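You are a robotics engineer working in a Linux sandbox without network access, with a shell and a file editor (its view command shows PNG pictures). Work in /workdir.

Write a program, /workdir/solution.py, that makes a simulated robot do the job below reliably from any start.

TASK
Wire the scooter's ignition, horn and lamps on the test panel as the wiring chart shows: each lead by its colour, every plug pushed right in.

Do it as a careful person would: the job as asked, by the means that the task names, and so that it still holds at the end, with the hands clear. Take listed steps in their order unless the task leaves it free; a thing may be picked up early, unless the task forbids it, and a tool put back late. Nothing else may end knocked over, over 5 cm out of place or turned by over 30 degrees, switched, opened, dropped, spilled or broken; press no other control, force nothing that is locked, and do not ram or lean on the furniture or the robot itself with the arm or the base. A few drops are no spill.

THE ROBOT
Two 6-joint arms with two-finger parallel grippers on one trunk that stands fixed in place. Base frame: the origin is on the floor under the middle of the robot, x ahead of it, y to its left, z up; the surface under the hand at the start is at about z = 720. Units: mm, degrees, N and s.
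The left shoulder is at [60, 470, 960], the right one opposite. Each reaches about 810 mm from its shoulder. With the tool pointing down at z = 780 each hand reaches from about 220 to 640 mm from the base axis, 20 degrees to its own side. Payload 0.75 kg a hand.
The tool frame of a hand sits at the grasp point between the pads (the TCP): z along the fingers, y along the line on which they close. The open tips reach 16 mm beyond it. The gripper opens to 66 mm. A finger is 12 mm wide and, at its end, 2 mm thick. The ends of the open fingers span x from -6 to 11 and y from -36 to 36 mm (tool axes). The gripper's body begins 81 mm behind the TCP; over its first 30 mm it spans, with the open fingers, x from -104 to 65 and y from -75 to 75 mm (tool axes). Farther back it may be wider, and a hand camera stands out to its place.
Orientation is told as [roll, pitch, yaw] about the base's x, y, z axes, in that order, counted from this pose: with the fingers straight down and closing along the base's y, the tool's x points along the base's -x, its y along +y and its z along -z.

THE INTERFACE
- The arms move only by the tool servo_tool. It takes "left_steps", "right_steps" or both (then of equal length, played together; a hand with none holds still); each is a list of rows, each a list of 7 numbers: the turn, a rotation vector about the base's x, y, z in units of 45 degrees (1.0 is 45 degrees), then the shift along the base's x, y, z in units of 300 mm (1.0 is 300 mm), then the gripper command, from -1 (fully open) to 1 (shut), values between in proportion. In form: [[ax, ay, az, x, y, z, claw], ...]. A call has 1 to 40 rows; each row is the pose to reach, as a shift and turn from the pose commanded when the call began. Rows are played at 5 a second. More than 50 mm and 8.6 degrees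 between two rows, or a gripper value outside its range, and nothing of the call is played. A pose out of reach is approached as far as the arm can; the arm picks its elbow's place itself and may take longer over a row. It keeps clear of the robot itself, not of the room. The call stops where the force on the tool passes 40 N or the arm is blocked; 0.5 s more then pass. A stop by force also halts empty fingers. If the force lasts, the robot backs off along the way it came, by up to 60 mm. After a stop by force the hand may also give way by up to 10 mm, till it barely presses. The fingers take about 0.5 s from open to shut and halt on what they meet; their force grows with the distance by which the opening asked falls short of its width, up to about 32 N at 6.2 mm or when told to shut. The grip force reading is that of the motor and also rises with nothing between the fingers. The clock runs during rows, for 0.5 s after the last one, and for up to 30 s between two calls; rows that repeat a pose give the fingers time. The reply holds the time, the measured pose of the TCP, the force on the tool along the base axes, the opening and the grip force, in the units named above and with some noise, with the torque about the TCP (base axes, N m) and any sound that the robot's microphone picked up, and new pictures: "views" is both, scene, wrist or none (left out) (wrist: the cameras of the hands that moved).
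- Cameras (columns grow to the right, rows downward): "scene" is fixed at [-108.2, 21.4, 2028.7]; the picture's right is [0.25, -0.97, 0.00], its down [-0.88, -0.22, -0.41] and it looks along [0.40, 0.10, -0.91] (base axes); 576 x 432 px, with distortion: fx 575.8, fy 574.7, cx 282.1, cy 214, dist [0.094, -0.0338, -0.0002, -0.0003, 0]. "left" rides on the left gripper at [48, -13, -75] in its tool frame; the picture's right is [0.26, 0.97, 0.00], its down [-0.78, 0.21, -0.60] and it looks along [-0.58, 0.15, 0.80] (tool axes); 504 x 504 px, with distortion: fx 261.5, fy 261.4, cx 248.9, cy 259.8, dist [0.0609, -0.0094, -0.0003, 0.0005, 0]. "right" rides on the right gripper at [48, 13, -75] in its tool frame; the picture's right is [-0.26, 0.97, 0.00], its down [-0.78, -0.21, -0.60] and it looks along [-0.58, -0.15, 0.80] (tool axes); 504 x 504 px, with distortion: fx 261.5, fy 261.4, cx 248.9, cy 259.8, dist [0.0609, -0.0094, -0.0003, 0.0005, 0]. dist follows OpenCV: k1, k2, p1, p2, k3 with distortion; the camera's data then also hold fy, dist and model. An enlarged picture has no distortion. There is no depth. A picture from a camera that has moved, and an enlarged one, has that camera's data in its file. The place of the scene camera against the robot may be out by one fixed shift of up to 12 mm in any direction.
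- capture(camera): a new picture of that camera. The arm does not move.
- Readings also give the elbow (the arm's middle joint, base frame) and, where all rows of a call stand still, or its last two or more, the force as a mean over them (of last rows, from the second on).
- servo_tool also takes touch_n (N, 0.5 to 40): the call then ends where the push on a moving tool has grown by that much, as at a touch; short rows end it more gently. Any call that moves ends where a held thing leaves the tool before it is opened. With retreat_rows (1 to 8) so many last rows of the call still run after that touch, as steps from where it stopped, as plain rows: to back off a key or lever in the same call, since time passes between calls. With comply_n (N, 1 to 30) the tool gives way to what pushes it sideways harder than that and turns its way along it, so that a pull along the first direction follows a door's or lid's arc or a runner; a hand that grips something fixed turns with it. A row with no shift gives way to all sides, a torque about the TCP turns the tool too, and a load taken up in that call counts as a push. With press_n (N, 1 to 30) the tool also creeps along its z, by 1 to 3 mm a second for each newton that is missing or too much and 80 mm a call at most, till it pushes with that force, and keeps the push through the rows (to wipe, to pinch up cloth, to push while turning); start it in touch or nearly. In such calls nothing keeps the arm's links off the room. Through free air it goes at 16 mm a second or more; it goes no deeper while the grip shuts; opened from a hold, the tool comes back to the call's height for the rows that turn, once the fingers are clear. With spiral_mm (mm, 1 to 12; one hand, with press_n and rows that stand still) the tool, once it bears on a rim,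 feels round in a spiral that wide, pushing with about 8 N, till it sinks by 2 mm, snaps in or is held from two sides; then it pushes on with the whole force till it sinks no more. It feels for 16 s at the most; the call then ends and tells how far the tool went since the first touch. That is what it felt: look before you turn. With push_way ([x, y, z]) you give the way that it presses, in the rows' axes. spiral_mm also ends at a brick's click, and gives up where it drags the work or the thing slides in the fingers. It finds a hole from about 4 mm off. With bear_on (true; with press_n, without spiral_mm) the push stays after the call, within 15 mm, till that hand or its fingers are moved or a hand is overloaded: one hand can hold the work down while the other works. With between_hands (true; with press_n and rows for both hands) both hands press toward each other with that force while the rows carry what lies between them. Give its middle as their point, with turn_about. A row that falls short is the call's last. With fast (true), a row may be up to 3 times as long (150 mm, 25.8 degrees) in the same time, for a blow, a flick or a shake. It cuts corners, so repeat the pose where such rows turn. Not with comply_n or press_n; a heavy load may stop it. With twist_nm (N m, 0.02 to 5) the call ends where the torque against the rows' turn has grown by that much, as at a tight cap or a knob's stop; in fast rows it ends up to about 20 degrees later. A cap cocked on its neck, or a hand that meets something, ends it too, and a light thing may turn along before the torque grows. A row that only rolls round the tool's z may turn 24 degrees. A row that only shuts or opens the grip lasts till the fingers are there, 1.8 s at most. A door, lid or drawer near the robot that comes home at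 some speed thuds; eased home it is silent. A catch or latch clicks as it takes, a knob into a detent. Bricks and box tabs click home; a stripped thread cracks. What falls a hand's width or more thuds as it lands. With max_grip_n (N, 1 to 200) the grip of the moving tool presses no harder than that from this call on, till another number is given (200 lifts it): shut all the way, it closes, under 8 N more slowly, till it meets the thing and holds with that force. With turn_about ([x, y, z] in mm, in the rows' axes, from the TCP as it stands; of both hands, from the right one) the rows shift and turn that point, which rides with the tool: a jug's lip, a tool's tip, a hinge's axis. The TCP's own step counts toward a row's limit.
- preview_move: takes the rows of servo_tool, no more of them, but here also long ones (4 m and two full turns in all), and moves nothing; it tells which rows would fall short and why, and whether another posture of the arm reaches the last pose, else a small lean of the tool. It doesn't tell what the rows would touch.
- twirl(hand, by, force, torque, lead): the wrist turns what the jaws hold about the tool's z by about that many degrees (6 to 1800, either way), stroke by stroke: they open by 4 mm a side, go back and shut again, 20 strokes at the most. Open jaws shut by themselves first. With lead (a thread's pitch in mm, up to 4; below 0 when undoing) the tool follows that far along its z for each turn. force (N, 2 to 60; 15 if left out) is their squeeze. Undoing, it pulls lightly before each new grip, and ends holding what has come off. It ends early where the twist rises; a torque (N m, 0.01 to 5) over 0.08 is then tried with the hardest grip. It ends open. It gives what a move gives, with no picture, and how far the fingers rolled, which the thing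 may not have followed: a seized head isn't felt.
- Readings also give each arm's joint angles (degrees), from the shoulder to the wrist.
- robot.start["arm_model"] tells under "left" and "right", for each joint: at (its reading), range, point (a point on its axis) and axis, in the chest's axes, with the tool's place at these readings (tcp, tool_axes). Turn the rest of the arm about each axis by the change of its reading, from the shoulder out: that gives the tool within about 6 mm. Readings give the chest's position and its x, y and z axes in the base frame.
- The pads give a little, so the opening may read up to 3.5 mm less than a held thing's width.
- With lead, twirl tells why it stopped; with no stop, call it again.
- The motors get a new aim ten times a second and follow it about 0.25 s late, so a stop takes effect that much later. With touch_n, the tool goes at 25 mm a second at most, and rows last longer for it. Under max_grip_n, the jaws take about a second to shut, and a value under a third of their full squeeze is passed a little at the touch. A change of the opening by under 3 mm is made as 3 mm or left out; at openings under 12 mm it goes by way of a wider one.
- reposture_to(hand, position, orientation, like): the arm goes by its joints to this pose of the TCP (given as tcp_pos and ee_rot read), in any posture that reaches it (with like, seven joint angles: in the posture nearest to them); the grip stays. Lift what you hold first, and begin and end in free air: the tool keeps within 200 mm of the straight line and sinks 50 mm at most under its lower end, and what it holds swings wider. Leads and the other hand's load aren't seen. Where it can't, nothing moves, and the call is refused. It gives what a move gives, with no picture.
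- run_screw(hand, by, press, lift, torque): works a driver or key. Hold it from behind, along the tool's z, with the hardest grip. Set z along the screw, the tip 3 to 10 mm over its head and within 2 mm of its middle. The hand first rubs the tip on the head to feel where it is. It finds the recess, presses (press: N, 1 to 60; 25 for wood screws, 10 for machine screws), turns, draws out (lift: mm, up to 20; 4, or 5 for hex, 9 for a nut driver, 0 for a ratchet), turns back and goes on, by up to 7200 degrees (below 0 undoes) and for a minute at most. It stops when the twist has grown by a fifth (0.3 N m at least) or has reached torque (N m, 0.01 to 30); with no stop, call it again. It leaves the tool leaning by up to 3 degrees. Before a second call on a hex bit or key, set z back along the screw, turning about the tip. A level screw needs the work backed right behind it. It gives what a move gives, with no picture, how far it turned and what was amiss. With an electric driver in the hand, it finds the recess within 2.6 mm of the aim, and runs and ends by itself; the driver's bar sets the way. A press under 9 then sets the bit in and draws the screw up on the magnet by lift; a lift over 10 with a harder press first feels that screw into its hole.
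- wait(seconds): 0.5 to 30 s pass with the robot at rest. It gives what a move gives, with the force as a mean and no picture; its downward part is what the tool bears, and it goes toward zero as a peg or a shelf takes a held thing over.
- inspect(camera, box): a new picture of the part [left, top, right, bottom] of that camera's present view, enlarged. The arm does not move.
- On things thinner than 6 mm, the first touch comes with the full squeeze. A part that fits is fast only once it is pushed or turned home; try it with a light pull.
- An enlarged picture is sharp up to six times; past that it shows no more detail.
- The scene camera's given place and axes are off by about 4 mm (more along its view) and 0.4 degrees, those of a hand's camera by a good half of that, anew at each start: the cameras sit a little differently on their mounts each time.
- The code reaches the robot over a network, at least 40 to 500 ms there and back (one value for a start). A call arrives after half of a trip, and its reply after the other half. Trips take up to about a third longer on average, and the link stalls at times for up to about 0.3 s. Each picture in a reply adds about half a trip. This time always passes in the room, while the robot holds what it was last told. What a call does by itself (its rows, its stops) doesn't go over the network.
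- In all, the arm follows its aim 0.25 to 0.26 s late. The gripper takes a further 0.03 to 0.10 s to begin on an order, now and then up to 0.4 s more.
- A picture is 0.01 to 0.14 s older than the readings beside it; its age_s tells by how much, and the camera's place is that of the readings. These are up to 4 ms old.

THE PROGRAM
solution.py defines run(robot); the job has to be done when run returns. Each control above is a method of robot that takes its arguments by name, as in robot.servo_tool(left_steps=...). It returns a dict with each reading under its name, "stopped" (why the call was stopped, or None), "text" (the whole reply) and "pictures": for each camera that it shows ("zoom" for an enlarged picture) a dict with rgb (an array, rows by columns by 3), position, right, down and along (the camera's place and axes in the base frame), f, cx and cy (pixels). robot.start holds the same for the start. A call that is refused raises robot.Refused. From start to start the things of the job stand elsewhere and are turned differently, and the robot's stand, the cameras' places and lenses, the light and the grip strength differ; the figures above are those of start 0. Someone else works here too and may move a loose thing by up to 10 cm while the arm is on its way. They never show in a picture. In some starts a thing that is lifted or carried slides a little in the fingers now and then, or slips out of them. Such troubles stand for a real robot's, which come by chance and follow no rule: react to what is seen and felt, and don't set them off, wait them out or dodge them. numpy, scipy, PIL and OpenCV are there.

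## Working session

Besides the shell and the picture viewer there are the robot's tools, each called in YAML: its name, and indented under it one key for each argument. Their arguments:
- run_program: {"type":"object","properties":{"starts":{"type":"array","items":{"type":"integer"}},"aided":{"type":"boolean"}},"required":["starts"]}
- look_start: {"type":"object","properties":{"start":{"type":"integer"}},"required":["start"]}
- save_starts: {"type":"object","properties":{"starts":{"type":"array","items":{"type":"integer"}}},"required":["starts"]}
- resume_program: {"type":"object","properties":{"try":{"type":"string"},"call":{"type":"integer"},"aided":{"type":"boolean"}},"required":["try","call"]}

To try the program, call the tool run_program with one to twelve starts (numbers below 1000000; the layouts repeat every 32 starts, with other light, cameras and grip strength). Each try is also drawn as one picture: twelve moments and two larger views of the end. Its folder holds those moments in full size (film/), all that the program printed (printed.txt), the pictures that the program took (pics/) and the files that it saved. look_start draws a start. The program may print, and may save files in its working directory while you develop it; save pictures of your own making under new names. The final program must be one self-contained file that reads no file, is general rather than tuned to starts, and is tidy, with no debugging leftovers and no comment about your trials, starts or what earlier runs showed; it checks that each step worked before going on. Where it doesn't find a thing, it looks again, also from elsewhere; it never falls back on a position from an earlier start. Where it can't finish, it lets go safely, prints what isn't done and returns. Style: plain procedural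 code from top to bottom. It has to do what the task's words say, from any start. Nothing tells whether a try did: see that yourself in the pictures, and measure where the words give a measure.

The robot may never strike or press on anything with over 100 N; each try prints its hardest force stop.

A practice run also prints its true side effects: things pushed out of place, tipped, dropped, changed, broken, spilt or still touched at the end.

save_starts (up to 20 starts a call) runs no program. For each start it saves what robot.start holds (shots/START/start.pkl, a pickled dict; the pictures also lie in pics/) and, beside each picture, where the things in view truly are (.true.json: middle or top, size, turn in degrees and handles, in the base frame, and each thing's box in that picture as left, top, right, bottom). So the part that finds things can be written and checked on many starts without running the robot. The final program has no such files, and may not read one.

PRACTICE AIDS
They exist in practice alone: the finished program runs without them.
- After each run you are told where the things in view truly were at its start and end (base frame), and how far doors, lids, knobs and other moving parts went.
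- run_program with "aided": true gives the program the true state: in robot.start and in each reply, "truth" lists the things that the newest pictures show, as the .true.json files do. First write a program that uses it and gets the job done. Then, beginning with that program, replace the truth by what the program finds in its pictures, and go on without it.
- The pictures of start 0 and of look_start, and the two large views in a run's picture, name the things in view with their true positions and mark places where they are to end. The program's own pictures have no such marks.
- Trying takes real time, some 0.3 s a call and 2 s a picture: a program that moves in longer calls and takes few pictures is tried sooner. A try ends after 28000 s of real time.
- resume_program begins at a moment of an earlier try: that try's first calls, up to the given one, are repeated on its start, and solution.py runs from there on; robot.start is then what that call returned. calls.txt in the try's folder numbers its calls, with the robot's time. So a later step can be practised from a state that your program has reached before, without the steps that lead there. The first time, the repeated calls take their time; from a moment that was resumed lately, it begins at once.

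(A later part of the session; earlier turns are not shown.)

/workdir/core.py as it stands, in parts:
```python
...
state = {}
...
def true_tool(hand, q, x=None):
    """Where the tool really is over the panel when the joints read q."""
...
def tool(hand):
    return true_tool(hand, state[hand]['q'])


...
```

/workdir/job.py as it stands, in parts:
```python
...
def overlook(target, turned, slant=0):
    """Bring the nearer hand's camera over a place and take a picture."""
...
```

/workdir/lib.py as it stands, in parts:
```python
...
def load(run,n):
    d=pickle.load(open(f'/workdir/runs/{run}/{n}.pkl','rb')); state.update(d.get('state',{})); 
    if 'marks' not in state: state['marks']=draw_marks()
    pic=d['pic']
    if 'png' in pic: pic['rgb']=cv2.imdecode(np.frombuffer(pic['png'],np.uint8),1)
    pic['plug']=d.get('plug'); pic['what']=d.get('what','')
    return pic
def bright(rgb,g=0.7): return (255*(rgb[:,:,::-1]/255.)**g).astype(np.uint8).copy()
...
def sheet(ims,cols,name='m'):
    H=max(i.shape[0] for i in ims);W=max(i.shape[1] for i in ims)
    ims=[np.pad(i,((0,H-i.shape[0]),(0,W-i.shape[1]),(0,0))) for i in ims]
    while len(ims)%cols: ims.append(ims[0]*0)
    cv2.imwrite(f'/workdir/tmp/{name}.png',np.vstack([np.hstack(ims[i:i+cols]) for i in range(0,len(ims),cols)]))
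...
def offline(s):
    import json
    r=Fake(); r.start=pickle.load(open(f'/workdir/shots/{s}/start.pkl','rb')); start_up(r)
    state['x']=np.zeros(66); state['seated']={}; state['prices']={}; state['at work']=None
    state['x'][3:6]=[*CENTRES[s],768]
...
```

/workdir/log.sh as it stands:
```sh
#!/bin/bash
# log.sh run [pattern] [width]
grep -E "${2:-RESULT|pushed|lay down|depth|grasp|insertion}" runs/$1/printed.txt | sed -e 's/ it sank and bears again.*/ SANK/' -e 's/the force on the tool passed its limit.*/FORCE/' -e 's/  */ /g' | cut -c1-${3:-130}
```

```bash
cd /workdir; for s in 81 67 65 77 87 57; do echo "== $s"; ./log.sh 035_start$s "RESULT|LOST|SHORT|FLIP|STOP \[|Not done|unseen|rest |tow|refused" 170; done
```

```text
== 81
RESULT red MAGNETO IGN True True
RESULT red COIL IGN True True
RESULT yellow MAGNETO LIGHT True True
RESULT yellow SWITCH IN True True
RESULT white COIL STOP True True
RESULT white SWITCH STOP True True
RESULT green HORN HORN True True
RESULT green SWITCH HORN True True
RESULT blue HEADLAMP HEAD True True
RESULT blue SWITCH HEAD True True
RESULT purple TAIL LAMP TAIL True True
RESULT purple SWITCH TAIL True True
1192.3 l unseen (SWITCH IN, TAIL LAMP TAIL) () | -28 146 179 q -30 27 75 -12 78 79 g 66.1
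== 67
RESULT red MAGNETO IGN True True
RESULT red COIL IGN True True
RESULT yellow MAGNETO LIGHT True True
RESULT yellow SWITCH IN True True
RESULT white COIL STOP True True
RESULT white SWITCH STOP True True
RESULT green HORN HORN True True
RESULT green SWITCH HORN True True
RESULT blue HEADLAMP HEAD True True
RESULT blue SWITCH HEAD True True
 852.6 r SHORT [-63.2 -247.6 144.0] | -71 -50 58 q 51 39 89 61 41 -81 g 65.9
RESULT purple TAIL LAMP TAIL True True
 930.6 r rest 8.21 ([-150.0 -240.0 -28.5], 176.42) | -73 -210 15 q 38 40 93 35 67 -30 g 12.7
 959.3 r rest 7.42 ([-150.0 -240.0 -28.5], 176.42) | -145 -237 12 q 55 30 106 7 58 24 g 12.7
 988.9 r rest 7.46 ([-150.0 -240.0 -28.5], 176.42) | -144 -235 12 q 55 30 106 8 58 26 g 12.7
RESULT purple SWITCH TAIL True True
1161.5 l unseen (SWITCH IN, TAIL LAMP TAIL) (HORN HORN) | -28 147 183 q -32 8 103 -11 68 80 g 65.7
== 65
RESULT red MAGNETO IGN True True
RESULT red COIL IGN True True
RESULT yellow MAGNETO LIGHT True True
RESULT yellow SWITCH IN True True
RESULT white COIL STOP True True
RESULT white SWITCH STOP True True
RESULT green HORN HORN True True
RESULT green SWITCH HORN True True
RESULT blue HEADLAMP HEAD True True
RESULT blue SWITCH HEAD True True
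RESULT purple TAIL LAMP TAIL True True
1025.5 r rest 6.38 ([-150.0 -240.0 -28.5], -78.58) | -109 -225 10 q 49 46 73 -5 54 27 g 12.6
1056.0 r rest 5.94 ([-150.0 -240.0 -28.5], -78.58) | -150 -240 8 q 50 43 80 -2 55 3 g 12.6
1087.7 r rest 5.97 ([-150.0 -240.0 -28.5], -78.58) | -150 -236 11 q 50 42 80 -2 55 -1 g 12.6
1117.4 r rest 5.97 ([-150.0 -240.0 -28.5], -78.58) | -147 -239 11 q 50 42 80 -2 55 -2 g 12.6
1146.0 r rest 5.97 ([-150.0 -240.0 -28.5], -78.58) | -149 -238 10 q 50 43 80 -2 55 -1 g 12.6
1175.0 r rest 5.98 ([-150.0 -240.0 -28.5], -78.58) | -147 -237 11 q 50 43 80 -2 55 -2 g 12.6
1203.2 r rest 5.98 ([-150.0 -240.0 -28.5], -78.58) | -146 -238 11 q 50 42 80 -2 54 -3 g 12.6
RESULT purple SWITCH TAIL False None
1259.0 l unseen (SWITCH IN, SWITCH HORN, SWITCH HEAD) (COIL IGN) | -37 147 192 q -15 22 81 -16 74 72 g 65.8
1357.6 r rest 5.95 ([-150.0 -240.0 -28.5], -78.58) | -150 -238 10 q 50 42 80 -2 55 -2 g 12.6
1386.6 r rest 5.97 ([-150.0 -240.0 -28.5], -78.58) | -148 -237 12 q 50 42 81 -2 54 -3 g 12.6
1414.6 r rest 5.98 ([-150.0 -240.0 -28.5], -78.58) | -148 -237 9 q 50 43 79 -2 55 -3 g 12.6
1444.3 r rest 5.99 ([-150.0 -240.0 -28.5], -78.58) | -147 -235 9 q 50 43 79 -2 55 -4 g 12.6
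1473.8 r rest 5.99 ([-150.0 -240.0 -28.5], -78.58) | -146 -236 14 q 50 42 80 -2 55 -3 g 12.6
1502.1 r rest 5.97 ([-150.0 -240.0 -28.5], -78.58) | -148 -236 10 q 50 43 79 -2 55 -3 g 12.6
1532.0 r rest 5.98 ([-150.0 -240.0 -28.5], -78.58) | -148 -236 10 q 50 43 79 -2 56 -2 g 12.6
RESULT purple SWITCH TAIL False None
1583.9 l unseen (SWITCH IN, SWITCH HORN, SWITCH HEAD) () | -36 148 193 q -15 21 81 -15 74 72 g 65.5
1608.2 r rest 5.96 ([-150.0 -240.0 -28.5], -78.58) | -146 -239 10 q 50 43 80 -2 55 -4 g 12.6
1638.6 r rest 5.98 ([-150.0 -240.0 -28.5], -78.58) | -148 -237 9 q 50 43 80 -2 55 -3 g 12.6
1668.5 r rest 5.96 ([-150.0 -240.0 -28.5], -78.58) | -149 -238 10 q 50 42 80 -2 55 -3 g 12.6
1698.1 r rest 5.96 ([-150.0 -240.0 -28.5], -78.58) | -148 -239 9 q 50 43 80 -2 55 -3 g 12.6
1725.3 r rest 5.97 ([-150.0 -240.0 -28.5], -78.58) | -146 -240 11 q 50 42 80 -2 55 -4 g 12.6
1754.5 r rest 5.97 ([-150.0 -240.0 -28.5], -78.58) | -148 -238 9 q 50 43 80 -2 55 -3 g 12.6
1784.7 r rest 5.94 ([-150.0 -240.0 -28.5], -78.58) | -149 -239 10 q 50 42 80 -2 55 -3 g 12.6
RESULT purple SWITCH TAIL False None
1838.6 l unseen (SWITCH IN, SWITCH HORN, SWITCH HEAD) () | -36 148 194 q -15 22 80 -15 75 72 g 65.5
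Not done: there is no purple plug in SWITCH TAIL.
== 77
RESULT red MAGNETO IGN True True
RESULT red COIL IGN True True
RESULT yellow MAGNETO LIGHT True True
RESULT yellow SWITCH IN True True
RESULT white COIL STOP True True
RESULT white SWITCH STOP True True
RESULT green HORN HORN True True
RESULT green SWITCH HORN True True
RESULT blue HEADLAMP HEAD True True
 777.7 l rest 15.15 ([-150.0 -120.0 -28.5], -112.54) | -123 -21 15 q -53 50 65 17 68 -9 g 12.6
RESULT blue SWITCH HEAD True True
RESULT purple TAIL LAMP TAIL True True
RESULT purple SWITCH TAIL True True
1007.6 l unseen (SWITCH IN) () | -35 148 198 q -22 28 69 -11 82 69 g 65.8
== 87
RESULT red MAGNETO IGN True True
RESULT red COIL IGN True True
RESULT yellow MAGNETO LIGHT True True
RESULT yellow SWITCH IN True True
RESULT white COIL STOP True True
RESULT white SWITCH STOP True True
RESULT green HORN HORN True True
RESULT green SWITCH HORN True True
RESULT blue HEADLAMP HEAD True True
RESULT blue SWITCH HEAD True True
RESULT purple TAIL LAMP TAIL True True
RESULT purple SWITCH TAIL True True
 935.9 r SHORT [-52.9 -132.3 189.0] | -78 -67 57 q 57 43 87 84 26 -101 g 66.0
 978.6 l unseen (SWITCH IN) () | -32 144 195 q -21 -4 115 -15 66 79 g 65.5
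== 57
RESULT red MAGNETO IGN True True
RESULT red COIL IGN True True
RESULT yellow MAGNETO LIGHT True True
RESULT yellow SWITCH IN True True
RESULT white COIL STOP True True
RESULT white SWITCH STOP True True
RESULT green HORN HORN True True
RESULT green SWITCH HORN True True
RESULT blue HEADLAMP HEAD True True
RESULT blue SWITCH HEAD True True
RESULT purple TAIL LAMP TAIL True True
RESULT purple SWITCH TAIL True True
1421.2 l unseen (SWITCH IN, SWITCH HORN, SWITCH HEAD, TAIL LAMP TAIL) () | -26 146 196 q -30 13 94 -15 70 75 g 65.6
```

```bash
cd /workdir && cat t21.py; python3 t21.py "[-1]" 035_start81 035_start67 035_start65 035_start77 035_start87 035_start57
```

```text
import sys,re
exec(open('/workdir/lib.py').read())
ims=[]
for run in sys.argv[2:]:
    ns=[m.group(1) for m in re.finditer(r' scene (p\d\d\d)', open(f'/workdir/runs/{run}/printed.txt').read())]
    for i in eval(sys.argv[1]):
        pic=load(run,ns[i]); im=bright(pic['rgb'],0.6); h,w=im.shape[:2]
        ims.append(cv2.resize(im,(640,480),interpolation=cv2.INTER_CUBIC))
sheet(ims,3)
```

View /workdir/tmp/m.png

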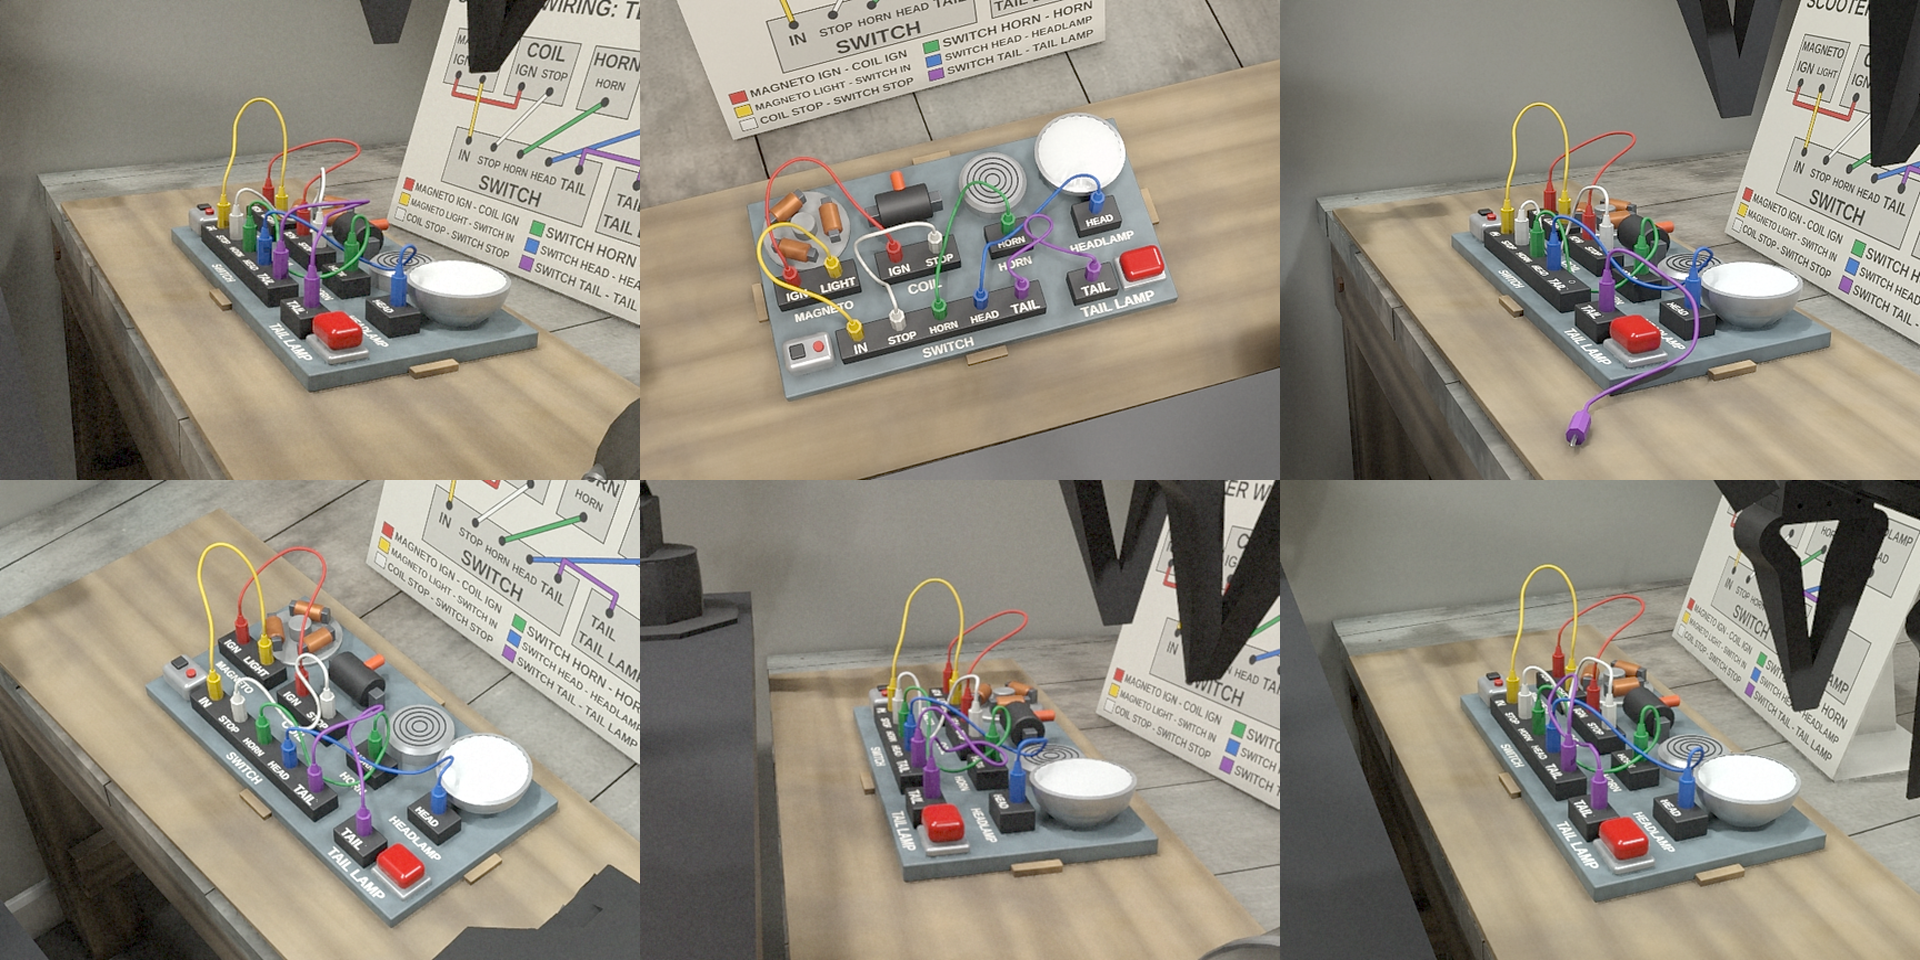

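```bash
cd /workdir && ./log.sh 035_start65 "." 200 | sed -n '/RESULT blue SWITCH HEAD/,$p' | head -75
```

```text
RESULT blue SWITCH HEAD True True
 911.2 l scene p135 | -88 -13 35 q -59 47 92 76 63 -134 g 25.5
dumped SWITCH_HEAD at 911.2
 922.1 r overlook p136 [-70.0 -255.0 -36.0] 9 | -66 -249 130 q 43 46 48 -2 85 3 g 65.8
 922.1 r plug p137 purple 1.00 0.90 [-68.9 -252.9 -28.1] [0.00 1.00 -0.03] | -66 -249 130 q 43 46 48 -2 85 3 g 65.8
 922.1 r plug p138 purple 0.96 0.93 [-116.6 -252.8 -27.8] [-0.00 1.00 -0.03] | -66 -249 130 q 43 46 48 -2 85 3 g 65.8
 922.1 l options ((2.73, right), (2.20, right)) | -231 294 268 q -6 -20 115 -1 86 -10 g 65.8
 922.1 r grasp 2.73 (32, 56, 0, 0) [-68.9 -252.9 -28.1] 89.82 | -66 -249 130 q 43 46 48 -2 85 3 g 65.8
 933.3 r plug p139 purple 0.87 0.88 [-68.5 -253.0 -28.5] [-0.00 1.00 -0.02] | -70 -268 24 q 32 41 86 36 43 98 g 31.8
 935.4 r plug p140 purple 0.82 0.84 [-68.3 -253.0 -28.4] [-0.00 1.00 -0.02] | -70 -264 -11 q 32 46 86 44 39 89 g 31.8
 937.4 r down [-0.16 0.06 -0.12 0.00 0.62 -0.64] | -68 -262 -18 q 32 47 86 45 38 87 g 31.8
 940.7 r held p141 0.83 1.30 True [2.4 0.2 14.1] 56.56 | -68 -262 10 q 32 43 86 43 40 91 g 12.6
 940.7 r insertion 0.49 20 | -68 -262 10 q 32 43 86 43 40 91 g 12.6
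 948.1 r held p142 0.79 0.25 True [2.3 0.3 14.3] 57.29 | -74 -116 57 q 61 48 77 -80 29 103 g 12.2
 949.8 r over p143 8 | -77 -122 44 q 62 49 80 -91 31 115 g 12.2
 949.8 r held p144 0.83 0.16 True [2.4 0.3 14.1] 56.83 | -77 -122 44 q 62 49 80 -91 31 115 g 12.2
 958.8 r enter [2.0 3.3 6.8] [-0.1 -0.5 2.2] [-0.30 -0.82 -0.00] [-0.00 0.09 -0.19] | -78 -119 36 q 62 51 79 -90 31 114 g 12.2
 970.7 r pushed B 3 [0.2 0.3 -6.6] 5 9 [0.5 0.8 -11.2] 12 13 [0.0 0.9 -12.8] 12 17 [-0.0 1.1 -13.7] 17 * 17 [-0.0 1.2 -13.9] 15 * | -78 -119 22 q 62 52 79 -94 30 119 g 12.6
 975.0 r plug p145 purple 0.99 0.79 [-67.5 -115.3 13.2] [0.02 0.01 -1.00] | -90 -125 35 q 63 49 82 -93 31 119 g 25.5
 975.0 r short 0.56 | -90 -125 35 q 63 49 82 -93 31 119 g 25.5
 998.3 r pushed B 12 [0.5 -0.1 26.3] 9 17 [0.4 -0.0 26.1] 14 22 [0.4 0.1 25.8] 20 25 [0.2 0.2 25.7] 24 27 [0.4 0.2 25.5] 27 28 [0.1 0.2 25.6] 28 28 [0.2 0.1 25.2] 30 | -74 -118 41 q 62 50 80 -97 30 12
1002.4 r plug p146 purple 0.96 0.86 [-67.5 -115.4 12.6] [0.02 0.02 -1.00] | -84 -120 58 q 62 47 83 -95 30 120 g 25.5
1002.4 r short -0.08 | -84 -120 58 q 62 47 83 -95 30 120 g 25.5
RESULT purple TAIL LAMP TAIL True True
1002.4 l scene p147 | -233 294 269 q -6 -20 115 -1 86 -10 g 65.8
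dumped TAIL_LAMP_TAIL at 1002.4
1008.9 r overlook p148 [-116.6 -252.8 -27.8] 12 | -109 -245 156 q 46 36 62 -2 80 3 g 65.8
1008.9 r plug p149 purple 1.00 0.35 [-63.4 -107.3 1.5] [-0.43 -0.86 0.28] | -109 -245 156 q 46 36 62 -2 80 3 g 65.8
1008.9 r plug p150 purple 1.00 0.94 [-107.5 -222.7 -27.5] [-0.91 -0.40 -0.12] | -109 -245 156 q 46 36 62 -2 80 3 g 65.8
1008.9 l options ((12.59, right)) | -232 294 269 q -6 -20 115 -1 86 -10 g 65.8
1008.9 r grasp 12.59 (32, 90, 0, 0) [-107.5 -222.7 -27.5] -156.19 | -109 -245 156 q 46 36 62 -2 80 3 g 65.8
1015.8 r plug p151 purple 1.00 0.87 [-108.0 -222.8 -28.1] [-0.91 -0.40 -0.11] | -113 -225 25 q 49 44 75 -6 53 29 g 31.8
1018.0 r plug p152 purple 0.94 0.84 [-107.8 -223.0 -28.4] [-0.91 -0.41 -0.10] | -110 -225 -11 q 49 48 74 -5 50 28 g 31.8
1022.2 r down [0.0 0.2 -0.2 -0.1 -1.1 -0.1] | -108 -224 -17 q 48 49 73 -5 50 27 g 31.8
1025.5 r held p153 0.79 1.74 True [-0.3 0.2 11.0] 90.06 | -109 -225 10 q 49 46 73 -5 54 27 g 12.6
1025.5 r rest 6.38 ([-150.0 -240.0 -28.5], -78.58) | -109 -225 10 q 49 46 73 -5 54 27 g 12.6
1030.0 r held p154 0.78 0.18 True [-0.2 0.2 10.8] 90.16 | -148 -238 6 q 49 44 78 1 57 -53 g 12.6
1040.7 r overlook p155 [-150.0 -240.5 -28.8] 21 | -142 -231 152 q 50 34 66 -4 78 3 g 65.5
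1040.7 r plug p156 purple 1.00 0.86 [-147.8 -238.6 -28.5] [-0.67 -0.75 -0.01] | -142 -231 152 q 50 34 66 -4 78 3 g 65.5
1040.7 l options ((12.77, right)) | -233 294 269 q -6 -20 115 -1 86 -10 g 65.8
1040.7 r grasp 12.77 (32, 90, 0, 0) [-147.8 -238.6 -28.5] -131.73 | -142 -231 152 q 50 34 66 -4 78 3 g 65.5
1045.3 r plug p157 purple 1.00 0.77 [-148.9 -239.7 -27.2] [-0.67 -0.74 0.03] | -149 -239 25 q 50 41 80 -2 56 3 g 32.5
1048.3 r plug p158 purple 0.97 0.82 [-148.3 -239.0 -29.5] [-0.67 -0.75 -0.01] | -151 -240 -9 q 50 45 79 -2 55 3 g 32.5
1052.8 r down [0.03 -0.13 -0.08 -0.44 -0.21 0.41] | -147 -238 -19 q 50 46 80 -2 51 3 g 32.5
1056.0 r held p159 0.83 1.81 True [-0.2 0.2 10.6] 90.01 | -150 -240 8 q 50 43 80 -2 55 3 g 12.6
1056.0 r rest 5.94 ([-150.0 -240.0 -28.5], -78.58) | -150 -240 8 q 50 43 80 -2 55 3 g 12.6
1060.3 r held p160 0.73 0.08 True [-0.2 0.2 10.5] 90.22 | -150 -238 3 q 49 44 79 0 55 -52 g 12.6
1072.7 r overlook p161 [-150.1 -238.2 -27.8] 22 | -139 -226 156 q 51 35 64 -4 79 4 g 66.1
1072.7 r plug p162 purple 1.00 0.89 [-147.7 -236.5 -28.7] [-0.62 -0.78 -0.02] | -139 -226 156 q 51 35 64 -4 79 4 g 66.1
1072.7 l options ((13.13, right)) | -233 294 269 q -6 -20 115 -1 86 -10 g 65.8
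1072.7 r grasp 13.13 (32, 90, 0, 0) [-147.7 -236.5 -28.7] -128.54 | -139 -226 156 q 51 35 64 -4 79 4 g 66.1
1077.8 r plug p163 purple 1.00 0.88 [-148.6 -237.0 -28.9] [-0.62 -0.78 0.00] | -151 -238 24 q 50 40 81 -2 55 0 g 31.8
1080.0 r plug p164 purple 0.95 0.85 [-148.4 -236.9 -29.6] [-0.62 -0.78 -0.01] | -149 -239 -9 q 50 45 80 -2 53 -1 g 31.8
1084.4 r down [0.2 -0.2 -0.2 -0.8 0.6 -1.1] | -148 -235 -17 q 50 46 80 -2 51 0 g 31.8
1087.7 r held p165 0.81 2.46 True [0.2 0.1 12.1] 90.06 | -150 -236 11 q 50 42 80 -2 55 -1 g 12.6
1087.7 r rest 5.97 ([-150.0 -240.0 -28.5], -78.58) | -150 -236 11 q 50 42 80 -2 55 -1 g 12.6
1091.3 r held p166 0.76 0.10 True [0.4 0.2 11.7] 90.44 | -150 -241 3 q 49 44 80 0 55 -53 g 12.6
1102.5 r overlook p167 [-150.6 -240.9 -29.0] 21 | -140 -230 152 q 50 34 66 -4 78 4 g 65.8
1102.5 r plug p168 purple 1.00 0.89 [-148.0 -237.4 -29.0] [-0.61 -0.79 -0.02] | -140 -230 152 q 50 34 66 -4 78 4 g 65.8
1102.5 l options ((13.53, right)) | -233 294 269 q -6 -20 115 -1 86 -10 g 65.8
1102.5 r grasp 13.53 (32, 90, 0, 0) [-148.0 -237.4 -29.0] -127.48 | -140 -230 152 q 50 34 66 -4 78 4 g 65.8
1107.2 r plug p169 purple 1.00 0.86 [-148.6 -237.9 -28.7] [-0.61 -0.79 0.00] | -150 -238 25 q 50 40 81 -2 55 -1 g 31.8
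1109.4 r plug p170 purple 0.88 0.88 [-148.1 -237.8 -29.9] [-0.61 -0.79 -0.01] | -150 -239 -11 q 50 45 80 -2 53 -2 g 31.8
1113.6 r down [-0.1 -0.3 -0.4 -2.0 0.9 -1.7] | -147 -235 -17 q 50 46 80 -2 51 -2 g 31.8
1117.4 r held p171 0.81 1.66 True [0.2 0.2 11.9] 90.42 | -147 -239 11 q 50 42 80 -2 55 -2 g 12.6
1117.4 r rest 5.97 ([-150.0 -240.0 -28.5], -78.58) | -147 -239 11 q 50 42 80 -2 55 -2 g 12.6
1121.0 r held p172 0.77 0.09 True [0.3 0.2 11.7] 90.53 | -152 -240 3 q 49 43 80 0 55 -52 g 12.6
1131.5 r overlook p173 [-149.8 -240.2 -28.8] 21 | -141 -229 154 q 51 34 65 -4 79 4 g 65.8
1131.5 r plug p174 purple 1.00 0.92 [-147.7 -238.4 -28.9] [-0.62 -0.79 -0.02] | -141 -228 154 q 51 34 65 -4 79 4 g 65.8
1131.5 l options ((13.55, right)) | -233 294 269 q -6 -20 115 -1 86 -10 g 65.8
1131.5 r grasp 13.55 (32, 90, 0, 0) [-147.7 -238.4 -28.9] -128.03 | -141 -228 154 q 51 34 65 -4 79 4 g 65.8
1136.2 r plug p175 purple 1.00 0.85 [-148.4 -239.0 -28.6] [-0.62 -0.79 0.00] | -149 -239 23 q 50 40 82 -2 54 -1 g 31.8
1138.3 r plug p176 purple 0.94 0.83 [-148.3 -238.6 -29.5] [-0.62 -0.79 -0.01] | -149 -239 -9 q 50 45 80 -2 53 -1 g 31.8
1142.8 r down [-0.16 0.26 0.08 0.58 -0.97 0.85] | -147 -239 -19 q 50 46 80 -2 52 -1 g 31.8
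1146.0 r held p177 0.77 2.13 True [-1.0 0.2 10.1] 90.02 | -149 -238 10 q 50 43 80 -2 55 -1 g 12.6
```

```bash
cd /workdir && ./log.sh 035_start87 "insertion|enter|pushed|short|RESULT" 300 | sed -n '1,/RESULT red COIL/p'; echo; ./log.sh 035_start87 "." 260 | sed -n '/RESULT purple TAIL LAMP/,$p' | grep -v " plug p"
```

```text
 95.6 l insertion 1.59 35 | 65 263 10 q 11 35 108 -46 58 -47 g 12.5
 108.2 l enter [-1.8 1.2 5.3] [-0.6 -0.0 4.0] [0.51 -0.05 -0.43] [1.1 0.1 -2.9] | -7 156 33 q -52 29 129 77 58 -152 g 12.2
 121.7 l pushed B 3 [-0.0 0.4 -7.3] 3 9 [-0.1 0.9 -9.4] 14 13 [-0.2 1.1 -9.7] 19 17 [-0.2 1.0 -10.7] 20 20 [-0.3 1.0 -11.1] 22 22 [-0.4 1.3 -14.8] 18 * | -6 156 21 q -52 32 127 77 58 -153 g 12.8
 125.4 l short -0.54 | -13 146 40 q -54 28 127 73 60 -151 g 25.8
RESULT red MAGNETO IGN True True
 154.5 l insertion 0.00 25 | 95 231 11 q -2 26 129 -120 24 -53 g 12.5
 175.4 l enter [0.5 -1.5 2.8] [1.4 -2.1 5.0] [0.8 -0.6 1.2] [0.2 0.6 -1.9] | -8 58 34 q -60 31 117 70 56 -140 g 12.8
 188.9 l pushed B 3 [-0.6 0.4 -6.5] 6 4 [-0.3 0.5 -9.2] 12 9 [-0.4 0.4 -9.7] 18 13 [-0.4 0.7 -10.3] 20 17 [-0.5 0.7 -11.1] 21 20 [-1.3 0.4 -13.9] 21 | -9 57 22 q -60 34 115 70 57 -140 g 12.8
 193.5 l short 1.11 | -17 52 39 q -62 31 115 67 58 -137 g 25.8
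 206.4 l pushed B 12 [0.8 0.0 27.8] 13 17 [-0.9 0.9 26.9] 18 * 17 [-1.0 0.9 26.9] 17 * | -4 61 44 q -59 31 115 67 59 -138 g 6.5
 210.0 l short 0.55 | -12 55 62 q -61 28 114 64 61 -135 g 26.5
RESULT red COIL IGN True True

RESULT purple TAIL LAMP TAIL True True
 866.3 l scene p143 | -81 276 267 q -7 -19 114 0 87 -10 g 65.5
dumped TAIL_LAMP_TAIL at 866.3
 872.5 r overlook p144 [-117.7 -252.3 -26.5] 26 | -112 -244 157 q 61 20 90 2 69 4 g 65.5
 872.5 l options ((12.51, right)) | -81 276 267 q -7 -19 114 0 87 -10 g 65.5
 872.5 r grasp 12.51 (24, 50, -24, 1.40) [-73.4 -208.5 -23.7] -143.89 | -112 -244 157 q 61 20 90 2 69 4 g 65.5
 885.7 r down [-0.3 -0.1 -1.2 1.4 -1.3 -3.9] | -64 -211 -9 q 49 54 66 26 75 -5 g 24.2
 886.6 r STOP [2.5 1.7 2.6] stopped in row 1 (right hand): FORCE
 888.0 r held p148 0.75 2.03 True [1.8 0.5 18.1] 56.05 | -64 -209 19 q 49 52 65 25 79 -3 g 12.8
 888.0 r insertion 5.30 90 | -64 -209 19 q 49 52 65 25 79 -3 g 12.8
 893.7 r held p149 0.73 0.16 True [1.5 0.5 18.8] 56.94 | -64 -56 61 q 57 45 85 95 25 -114 g 12.8
 895.9 r over p150 14 | -66 -61 49 q 57 46 87 103 25 -122 g 12.8
 895.9 r held p151 0.62 0.16 False [1.5 0.5 18.8] 56.94 | -66 -61 49 q 57 46 87 103 25 -122 g 12.8
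 903.5 r enter [-1.3 -1.1 1.9] [-0.3 0.4 2.1] [-0.1 1.0 -1.3] [0.9 2.1 -0.6] | -66 -59 37 q 57 47 86 103 25 -122 g 12.8
 912.8 r pushed B 3 [0.3 1.7 -4.7] 5 4 [-0.9 1.5 -9.1] 6 9 [-0.7 1.4 -10.8] 10 13 [-1.9 1.0 -12.8] 14 | -68 -60 26 q 57 48 86 101 24 -120 g 12.8
 913.8 r held p152 0.47 1.89 False [1.5 0.5 18.8] 56.94 | -67 -60 26 q 57 48 85 101 24 -120 g 12.8
 917.5 r short 1.96 | -66 -69 42 q 56 45 88 99 25 -119 g 25.8
 929.4 r pushed B 12 [-0.3 1.4 26.8] 10 * 17 [-0.5 1.2 26.5] 15 * | -69 -52 43 q 58 47 85 101 25 -120 g 6.2
 933.1 r short 0.00 | -70 -60 59 q 57 44 88 101 25 -120 g 26.2
RESULT purple SWITCH TAIL True True
 933.1 l scene p155 | -81 276 267 q -7 -19 114 0 87 -10 g 65.5
dumped SWITCH_TAIL at 933.1
 935.9 r STOP [1.2 1.6 -0.5] stopped in row 6 (right hand): the arm was blocked; the commanded pose is now the measured one | -78 -67 57 q 57 43 87 84 26 -101 g 66.0
 935.9 r SHORT [-52.9 -132.3 189.0] | -78 -67 57 q 57 43 87 84 26 -101 g 66.0
 940.5 r check p156 -100 0 23 | -50 -133 190 q 61 34 60 1 69 5 g 66.0
 940.5 r checked HORN HORN 0.93 | -50 -133 190 q 61 34 60 1 69 5 g 66.0
 940.5 r checked HEADLAMP HEAD None | -50 -132 190 q 61 34 60 1 69 5 g 66.0
 940.5 r checked TAIL LAMP TAIL None | -51 -132 190 q 61 34 60 1 69 5 g 66.0
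 940.5 r checked SWITCH TAIL 0.75 | -51 -132 190 q 61 34 60 1 69 5 g 66.0
 945.8 r check p161 0 0 19 | -71 -74 172 q 65 34 68 2 46 5 g 66.0
 945.8 r checked COIL IGN 1.46 | -71 -74 172 q 65 34 68 2 46 5 g 66.0
 945.8 r checked COIL STOP 0.20 | -71 -74 172 q 65 34 68 2 46 5 g 66.0
 945.8 r checked SWITCH HORN 0.26 | -71 -74 171 q 65 34 68 2 46 5 g 66.0
 945.8 r checked SWITCH HEAD 0.81 | -71 -74 171 q 65 34 68 2 46 5 g 66.0
 956.1 l check p166 110 0 30 | -64 132 188 q -34 -13 126 1 54 -1 g 65.5
 956.1 l checked MAGNETO IGN 0.67 | -65 132 188 q -34 -13 126 1 54 -1 g 65.5
 956.1 l checked MAGNETO LIGHT 1.23 | -65 132 188 q -34 -13 126 1 54 -1 g 65.5
 956.1 l checked SWITCH IN None | -65 132 187 q -34 -13 126 1 54 -1 g 65.5
 956.1 l checked SWITCH STOP None | -65 132 187 q -34 -13 126 1 54 -1 g 65.5
 962.2 l check p171 -100 60 31 | -72 -102 180 q -64 24 79 16 74 -74 g 65.5
 962.2 l checked HEADLAMP HEAD 0.94 | -72 -102 181 q -64 24 79 16 74 -74 g 65.5
 962.2 l checked TAIL LAMP TAIL None | -72 -102 181 q -64 24 79 16 74 -74 g 65.5
 967.3 l check p174 110 60 14 | -67 91 198 q -48 -4 114 17 67 -82 g 65.5
 967.3 l checked SWITCH IN None | -67 91 197 q -48 -4 114 17 67 -82 g 65.5
 967.3 l checked SWITCH STOP None | -67 91 197 q -48 -4 114 17 67 -82 g 65.5
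 974.3 l check p177 -100 -60 11 | -20 -64 181 q -44 25 78 -14 77 72 g 65.5
 974.3 l checked TAIL LAMP TAIL 0.07 | -20 -64 181 q -44 25 78 -14 76 72 g 65.5
 978.6 l check p179 110 -60 27 | -32 144 195 q -21 -4 115 -15 66 79 g 65.5
 978.6 l checked SWITCH IN None | -32 144 195 q -21 -4 115 -15 66 79 g 65.5
 978.6 l checked SWITCH STOP 0.39 | -32 144 195 q -21 -4 115 -15 66 79 g 65.5
 978.6 l unseen (SWITCH IN) () | -32 144 195 q -21 -4 115 -15 66 79 g 65.5
 984.9 l scene p182 | -82 281 261 q -7 -20 116 2 85 -9 g 65.5
 
```

```bash
cd /workdir && ./log.sh 035_start67 "." 260 | sed -n '/RESULT green SWITCH HORN/,$p' | grep -v "wave\| held p" | cut -c1-230 | head -90; cat log.sh
```

```text
RESULT green SWITCH HORN True True
 647.9 l scene p110 | -79 18 37 q -73 55 67 45 96 -134 g 26.4
dumped SWITCH_HORN at 647.9
 659.9 r overlook p111 [-25.0 -255.0 -36.0] 9 | -19 -250 134 q 43 22 91 1 71 2 g 65.9
 659.9 r plug p112 blue 1.00 0.88 [-27.8 -252.7 -27.5] [0.01 1.00 -0.02] | -19 -250 134 q 43 22 90 1 71 2 g 65.9
 659.9 r plug p113 blue 1.00 0.92 [20.1 -252.4 -28.0] [0.01 1.00 -0.02] | -19 -250 134 q 43 22 90 1 71 2 g 65.9
 659.9 l options ((2.43, right), (2.40, right)) | -93 355 267 q -10 -19 115 4 87 -7 g 65.5
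 659.9 r grasp 2.43 (32, 56, 0, 0) [-27.8 -252.7 -27.5] 89.55 | -19 -250 134 q 43 22 90 1 71 2 g 65.9
 670.2 r plug p114 blue 0.99 0.87 [-27.6 -252.3 -27.8] [0.01 1.00 -0.02] | -28 -264 27 q 30 25 118 55 35 77 g 31.9
 672.2 r plug p115 blue 0.95 0.90 [-27.5 -252.2 -27.6] [0.00 1.00 -0.02] | -29 -262 -9 q 30 31 118 67 32 63 g 31.9
 676.2 r down [-0.10 -0.08 -0.31 -0.03 0.53 0.62] | -27 -261 -19 q 30 33 117 70 32 60 g 31.9
 696.7 r insertion 0.17 15 | -121 -173 138 q 73 9 122 -66 36 57 g 12.7
 702.3 r over p118 3 | -9 -143 47 q 65 36 107 -100 43 138 g 12.7
 709.0 r enter [0.2 0.8 5.2] [0.1 0.7 3.2] [0.75 -0.52 -0.04] [0.90 0.62 -0.74] | -8 -143 36 q 65 38 107 -101 43 139 g 12.7
 722.6 r pushed B 3 [1.2 0.8 -5.2] 6 4 [1.1 0.7 -8.0] 11 9 [0.4 0.6 -9.3] 16 13 [0.3 0.6 -9.8] 19 17 [-0.6 1.0 -12.6] 19 * 17 [-0.7 0.9 -12.9] 19 * | -10 -142 24 q 65 40 106 -100 44 137 g 12.7
 726.3 r plug p120 blue 0.94 0.85 [0.3 -139.9 13.4] [0.02 -0.02 -1.00] | -19 -144 39 q 66 37 107 -97 44 135 g 25.8
 726.3 r short 0.74 | -19 -144 39 q 66 37 107 -97 44 135 g 25.8
 748.3 r pushed B 12 [1.2 -0.8 27.5] 11 17 [0.6 -1.0 27.5] 17 22 [0.5 -1.0 27.4] 21 25 [0.5 -1.0 27.3] 24 27 [0.5 -0.9 27.1] 28 28 [0.5 -0.9 26.9] 28 28 [0.4 -0.9 26.6] 28 | -5 -142 43 q 65 38 107 -101 44 139 g 6.5
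 752.0 r plug p121 blue 0.95 0.88 [0.3 -140.3 12.6] [0.02 0.01 -1.00] | -15 -144 61 q 66 34 109 -99 44 137 g 26.4
 752.0 r short -0.25 | -15 -144 61 q 66 34 109 -99 44 137 g 26.4
RESULT blue HEADLAMP HEAD True True
 752.0 l scene p122 | -94 356 269 q -9 -20 115 4 87 -7 g 65.5
dumped HEADLAMP_HEAD at 752.0
 758.5 r overlook p123 [-140.0 -30.0 -36.0] 34 | -153 -66 138 q 69 27 83 1 58 2 g 65.9
 758.5 r plug p124 blue 1.00 0 [13.4 -138.8 -12.4] [0.65 -0.02 -0.76] | -153 -65 138 q 69 27 83 1 58 2 g 65.9
 758.5 r plug p125 blue 1.00 0.88 [-126.7 -28.8 -24.9] [-0.72 0.67 -0.20] | -153 -65 138 q 69 27 83 1 58 2 g 65.9
 758.5 l options ((11.04, left)) | -94 356 269 q -9 -20 115 4 87 -7 g 65.5
 765.1 l grasp 11.04 (32, 56, -12, 0) [-126.7 -28.8 -24.9] 136.95 | -94 356 269 q -9 -20 115 4 87 -7 g 65.5
 771.0 l plug p126 blue 0.96 0.78 [-125.7 -29.2 -25.6] [-0.71 0.67 -0.21] | -128 -40 16 q -66 59 52 6 97 -24 g 32.5
 773.6 l plug p127 blue 0.92 0.88 [-125.8 -28.7 -26.0] [-0.71 0.67 -0.20] | -122 -36 -5 q -65 59 56 7 92 -24 g 32.5
 777.7 l down [0.2 0.1 -0.2 -0.9 0.7 1.1] | -121 -34 -16 q -65 60 55 6 92 -23 g 32.5
 790.6 l insertion 5.75 55 | -66 -7 63 q -59 42 72 11 79 -93 g 12.7
 795.9 l over p130 18 | -72 -11 45 q -74 63 53 48 105 -130 g 12.7
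 804.0 l enter [0.5 -2.1 3.6] [0.2 -0.7 3.3] [-0.2 1.5 -0.6] [0.5 -0.2 -2.2] | -73 -13 33 q -74 65 51 49 105 -130 g 12.7
 813.0 l pushed B 3 [-0.2 0.3 -6.2] 5 4 [-0.1 0.4 -9.6] 8 9 [-0.1 0.5 -9.9] 13 13 [-0.6 0.5 -12.1] 14 | -73 -13 23 q -74 66 50 49 105 -131 g 12.7
 832.3 r plug p133 blue 0.65 0.82 [-67.5 -5.3 14.7] [0.01 0.00 -1.00] | -64 -27 38 q 52 44 89 79 34 -106 g 26.0
 832.3 r short 2.14 | -64 -27 38 q 52 44 89 79 34 -106 g 26.0
 845.8 r pushed B 12 [0.3 0.8 28.7] 11 17 [-0.3 0.2 26.4] 16 * 17 [-0.7 -0.2 26.4] 16 * | -67 -11 43 q 53 45 86 81 34 -107 g 7.2
 849.5 r plug p134 blue 0.59 0.83 [-66.8 -5.2 12.5] [-0.01 0.01 -1.00] | -68 -19 61 q 53 41 89 80 35 -107 g 26.2
 849.5 r short -0.11 | -68 -19 61 q 53 41 89 80 35 -107 g 26.2
RESULT blue SWITCH HEAD True True
 849.5 l scene p135 | -94 356 270 q -9 -19 114 4 88 -7 g 65.7
dumped SWITCH_HEAD at 849.5
 852.6 r STOP [-1.1 -2.2 -0.9] stopped in row 7 (right hand): the arm was blocked; the commanded pose is now the measured one | -71 -50 58 q 51 39 89 61 41 -81 g 65.9
 852.6 r SHORT [-63.2 -247.6 144.0] | -71 -50 58 q 51 39 89 61 41 -81 g 65.9
 856.7 r overlook p136 [-70.0 -255.0 -36.0] 10 | -58 -246 142 q 47 16 97 0 69 2 g 65.9
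 856.7 r plug p137 purple 1.00 0.90 [-117.0 -252.3 -27.2] [-0.00 1.00 -0.04] | -58 -246 142 q 47 16 97 0 69 2 g 65.9
 856.7 r plug p138 purple 1.00 0.93 [-69.2 -252.2 -28.0] [0.00 1.00 -0.03] | -58 -247 142 q 47 16 97 0 69 2 g 65.9
 856.7 l options ((2.74, right), (3.34, right)) | -94 356 270 q -9 -19 114 4 88 -7 g 65.7
 856.7 r grasp 3.34 (32, 56, 0, 0) [-69.2 -252.2 -28.0] 89.94 | -58 -247 142 q 47 16 97 0 69 2 g 65.9
 867.2 r plug p139 purple 0.95 0.91 [-69.2 -252.3 -27.6] [-0.00 1.00 -0.03] | -70 -265 25 q 34 22 126 63 31 72 g 31.9
 869.1 r plug p140 purple 0.92 0.93 [-69.1 -251.9 -28.1] [-0.00 1.00 -0.02] | -70 -262 -10 q 34 28 126 79 29 53 g 31.9
 872.0 r down [-0.06 -0.00 -0.21 -0.68 -0.14 0.57] | -69 -261 -19 q 34 30 126 81 29 50 g 31.9
 875.0 r insertion 1.17 95 | -67 -261 11 q 34 25 126 72 30 61 g 12.7
 884.7 r over p143 12 | -64 -122 49 q 42 35 111 100 45 -138 g 12.9
 889.6 r enter [1.4 0.5 6.7] [0.3 -0.2 3.1] [-1.0 -1.2 -0.3] [0.3 1.8 -2.2] | -66 -123 34 q 42 37 110 101 45 -138 g 12.7
 901.2 r pushed B 3 [0.5 0.7 -5.4] 5 4 [0.3 0.6 -9.0] 8 9 [-0.7 0.7 -12.9] 10 13 [-1.2 0.1 -14.3] 12 * 17 [-1.1 -0.0 -14.3] 16 * | -66 -124 22 q 42 38 110 102 44 -140 g 12.7
 905.1 r plug p145 purple 0.54 0.82 [-67.4 -115.4 12.1] [0.01 0.01 -1.00] | -67 -136 37 q 41 35 112 98 44 -138 g 25.8
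 905.1 r short -0.51 | -67 -136 37 q 41 35 112 98 44 -138 g 25.8
RESULT purple TAIL LAMP TAIL True True
 905.1 l scene p146 | -94 356 270 q -9 -19 114 4 88 -7 g 65.7
dumped TAIL_LAMP_TAIL at 905.1
 911.6 r overlook p147 [-117.0 -252.3 -27.2] 22 | -110 -244 155 q 53 10 104 0 68 2 g 65.7
 911.6 r plug p148 purple 1.00 0.33 [-66.3 -114.0 14.0] [-0.47 -0.86 0.19] | -110 -244 155 q 53 10 104 0 68 2 g 65.7
 911.6 r plug p149 purple 1.00 0.33 [-67.8 -116.8 13.1] [-0.41 -0.86 -0.30] | -110 -244 155 q 53 10 104 0 69 2 g 65.7
 911.6 r plug p150 purple 0.97 0.90 [-80.7 -207.3 -22.8] [-0.78 -0.48 -0.39] | -110 -244 155 q 53 10 104 0 69 2 g 65.7
 911.6 l options ((10.73, right)) | -94 356 270 q -9 -19 114 4 88 -7 g 65.7
 911.6 r grasp 10.73 (24, 56, -36, 1.40) [-80.7 -207.3 -22.8] -148.22 | -110 -244 155 q 53 10 104 0 69 2 g 65.7
 921.5 r plug p151 purple 0.99 0.93 [-80.5 -207.9 -23.9] [-0.79 -0.47 -0.40] | -58 -225 22 q 36 39 92 34 69 -30 g 24.3
 923.5 r plug p152 purple 0.80 0.83 [-80.5 -207.5 -24.5] [-0.78 -0.48 -0.39] | -68 -213 -5 q 37 42 92 36 65 -31 g 24.3
 927.5 r down [-0.2 0.5 0.1 2.1 0.2 1.9] | -75 -211 -14 q 38 43 93 36 65 -31 g 24.3
 930.6 r rest 8.21 ([-150.0 -240.0 -28.5], 176.42) | -73 -210 15 q 38 40 93 35 67 -30 g 12.7
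 944.6 r overlook p155 [-151.3 -239.9 -28.0] 26 | -143 -230 154 q 58 9 106 2 68 0 g 65.7
 944.6 r plug p156 purple 1.00 0.86 [-147.8 -238.0 -28.8] [-0.88 -0.47 -0.04] | -143 -230 154 q 58 9 106 2 67 0 g 65.7
 944.6 l options ((13.68, right)) | -94 356 270 q -9 -19 114 4 88 -7 g 65.7
 944.6 r grasp 13.68 (32, 75, 0, 0) [-147.8 -238.0 -28.8] -152.18 | -143 -230 154 q 58 9 106 2 67 0 g 65.7
 950.2 r plug p157 purple 0.99 0.90 [-148.2 -238.3 -28.9] [-0.88 -0.47 -0.05] | -143 -237 22 q 55 29 106 7 60 25 g 31.7
 952.2 r plug p158 purple 0.99 0.91 [-148.1 -238.4 -28.8] [-0.88 -0.47 -0.04] | -144 -237 -7 q 55 32 106 8 55 24 g 31.7
 956.3 r down [-0.01 -0.41 -0.15 -1.01 0.48 -0.17] | -144 -236 -18 q 55 34 106 8 53 24 g 31.7
 959.3 r rest 7.42 ([-150.0 -240.0 -28.5], 176.42) | -145 -237 12 q 55 30 106 7 58 24 g 12.7
 975.3 r overlook p161 [-149.9 -240.1 -29.6] 27 | -142 -231 150 q 58 9 106 1 68 1 g 65.7
 975.3 r plug p162 purple 1.00 0.84 [-147.9 -236.4 -28.7] [-0.90 -0.43 -0.01] | -142 -231 150 q 58 9 106 1 68 1 g 65.7
 975.3 l options ((13.67, right)) | -94 356 270 q -9 -19 114 4 88 -7 g 65.7
 975.3 r grasp 13.67 (32, 75, 0, 0) [-147.9 -236.4 -28.7] -154.45 | -142 -231 150 q 58 9 106 1 68 1 g 65.7
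 981.7 r plug p163 purple 0.99 0.90 [-148.4 -236.9 -29.2] [-0.90 -0.43 -0.03] | -143 -234 24 q 55 29 104 8 61 26 g 31.7
 983.7 r plug p164 purple 0.99 0.86 [-148.2 -236.8 -29.6] [-0.90 -0.43 -0.03] | -144 -235 -9 q 55 33 106 9 55 26 g 31.7
 985.7 r down [0.08 0.27 -0.04 0.05 0.56 -0.14] | -145 -234 -18 q 55 34 105 9 54 25 g 31.7
 988.9 r rest 7.46 ([-150.0 -240.0 -28.5], 176.42) | -144 -235 12 q 55 30 106 8 58 26 g 12.7
1003.6 r overlook p167 [-150.3 -240.2 -28.9] 27 | -141 -229 152 q 58 9 106 2 67 1 g 65.7
1003.6 r plug p168 purple 1.00 0.85 [-146.9 -236.5 -29.2] [-0.91 -0.42 -0.02] | -141 -229 152 q 58 9 106 2 67 1 g 65.7
#!/bin/bash
# log.sh run [pattern] [width]
grep -E "${2:-RESULT|pushed|lay down|depth|grasp|insertion}" runs/$1/printed.txt | sed -e 's/ it sank and bears again.*/ SANK/' -e 's/the force on the tool passed its limit.*/FORCE/' -e 's/  */ /g' | cut -c1-${3:-130}
```

```bash
cd /workdir && grep -n "blocked" -B3 -A2 runs/035_start67/calls.txt | cut -c1-400 | head -20; grep -n " 85[0-6]\.[0-9]" runs/035_start67/calls.txt | cut -c1-300; cat > t38.py <<'E'
exec(open('/workdir/lib.py').read())
def note(*a,**k): pass
offline(3); state.update(pickle.load(open('runs/035_start67/SWITCH_HEAD.pkl','rb')))
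def follow(hand,path,hold=0,**k):
    for q in path: print(true_tool(hand,q)[:3,3].round(), q.round())
    raise SystemExit
state['reply']={'right_joint angles':[1]*7}
print(tool('right')[:3,3],state['right']['q'])
overlook(np.array([-70,-255,-36.]),0)
E
python3 t38.py
```

```text
496:496 850.0 s inspect
497:497 850.3 s inspect
498:498 852.6 s servo_tool
499:499 856.7 s servo_tool
500:500 856.9 s inspect
[-67.81 -19.22  60.57] [  52.51   41.5    88.52   79.89   35.12 -106.62]
[-68. -19.  77.] [  52.   39.   89.   77.   36. -103.]
[-68. -19.  94.] [ 52.  38.  88.  74.  36. -99.]
[-68. -19. 111.] [ 52.  36.  88.  71.  37. -96.]
[-68. -19. 127.] [ 52.  34.  87.  68.  38. -92.]
[-67. -36. 129.] [ 51.  32.  89.  63.  40. -85.]
[-67. -52. 131.] [ 50.  30.  90.  58.  42. -78.]
[-67. -68. 133.] [ 49.  29.  91.  53.  44. -72.]
[-67. -84. 134.] [ 48.  27.  92.  48.  46. -65.]
[ -66. -101.  135.] [ 48.  26.  93.  44.  49. -58.]
[ -66. -117.  136.] [ 47.  24.  94.  39.  51. -52.]
[ -66. -133.  137.] [ 47.  23.  94.  34.  53. -45.]
[ -65. -150.  137.] [ 46.  22.  95.  29.  55. -38.]
[ -65. -166.  138.] [ 46.  20.  95.  24.  57. -32.]
[ -65. -182.  139.] [ 46.  19.  96.  20.  59. -25.]
[ -64. -199.  140.] [ 46.  18.  96.  15.  62. -18.]
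[ -64. -215.  142.] [ 47.  17.  97.  10.  64. -11.]
[ -64. -231.  143.] [47. 16. 98.  5. 66. -5.]
[ -63. -248.  144.] [48. 15. 99.  0. 68.  2.]
[ -63. -248.  144.] [48. 15. 99.  0. 68.  2.]
```

```bash
cd /workdir && python3 - <<'E'
exec(open('/workdir/lib.py').read())
ims=[]
for run,ns in (('035_start67',(133,134,135)),('035_start87',(150,154,155))):
    for n in ns:
        pic=load(run,'p%03d'%n); im=bright(pic['rgb'],0.5); k=620/im.shape[1]
        ims.append(cv2.resize(im,None,fx=k,fy=k,interpolation=cv2.INTER_CUBIC))
sheet(ims,3)
E
ls runs/035_start67/pics | tail -5; ls runs/035_start67/pics | wc -l
```

```text
779_zoom.png
781_zoom.json
781_zoom.png
783_zoom.json
783_zoom.png
468
```

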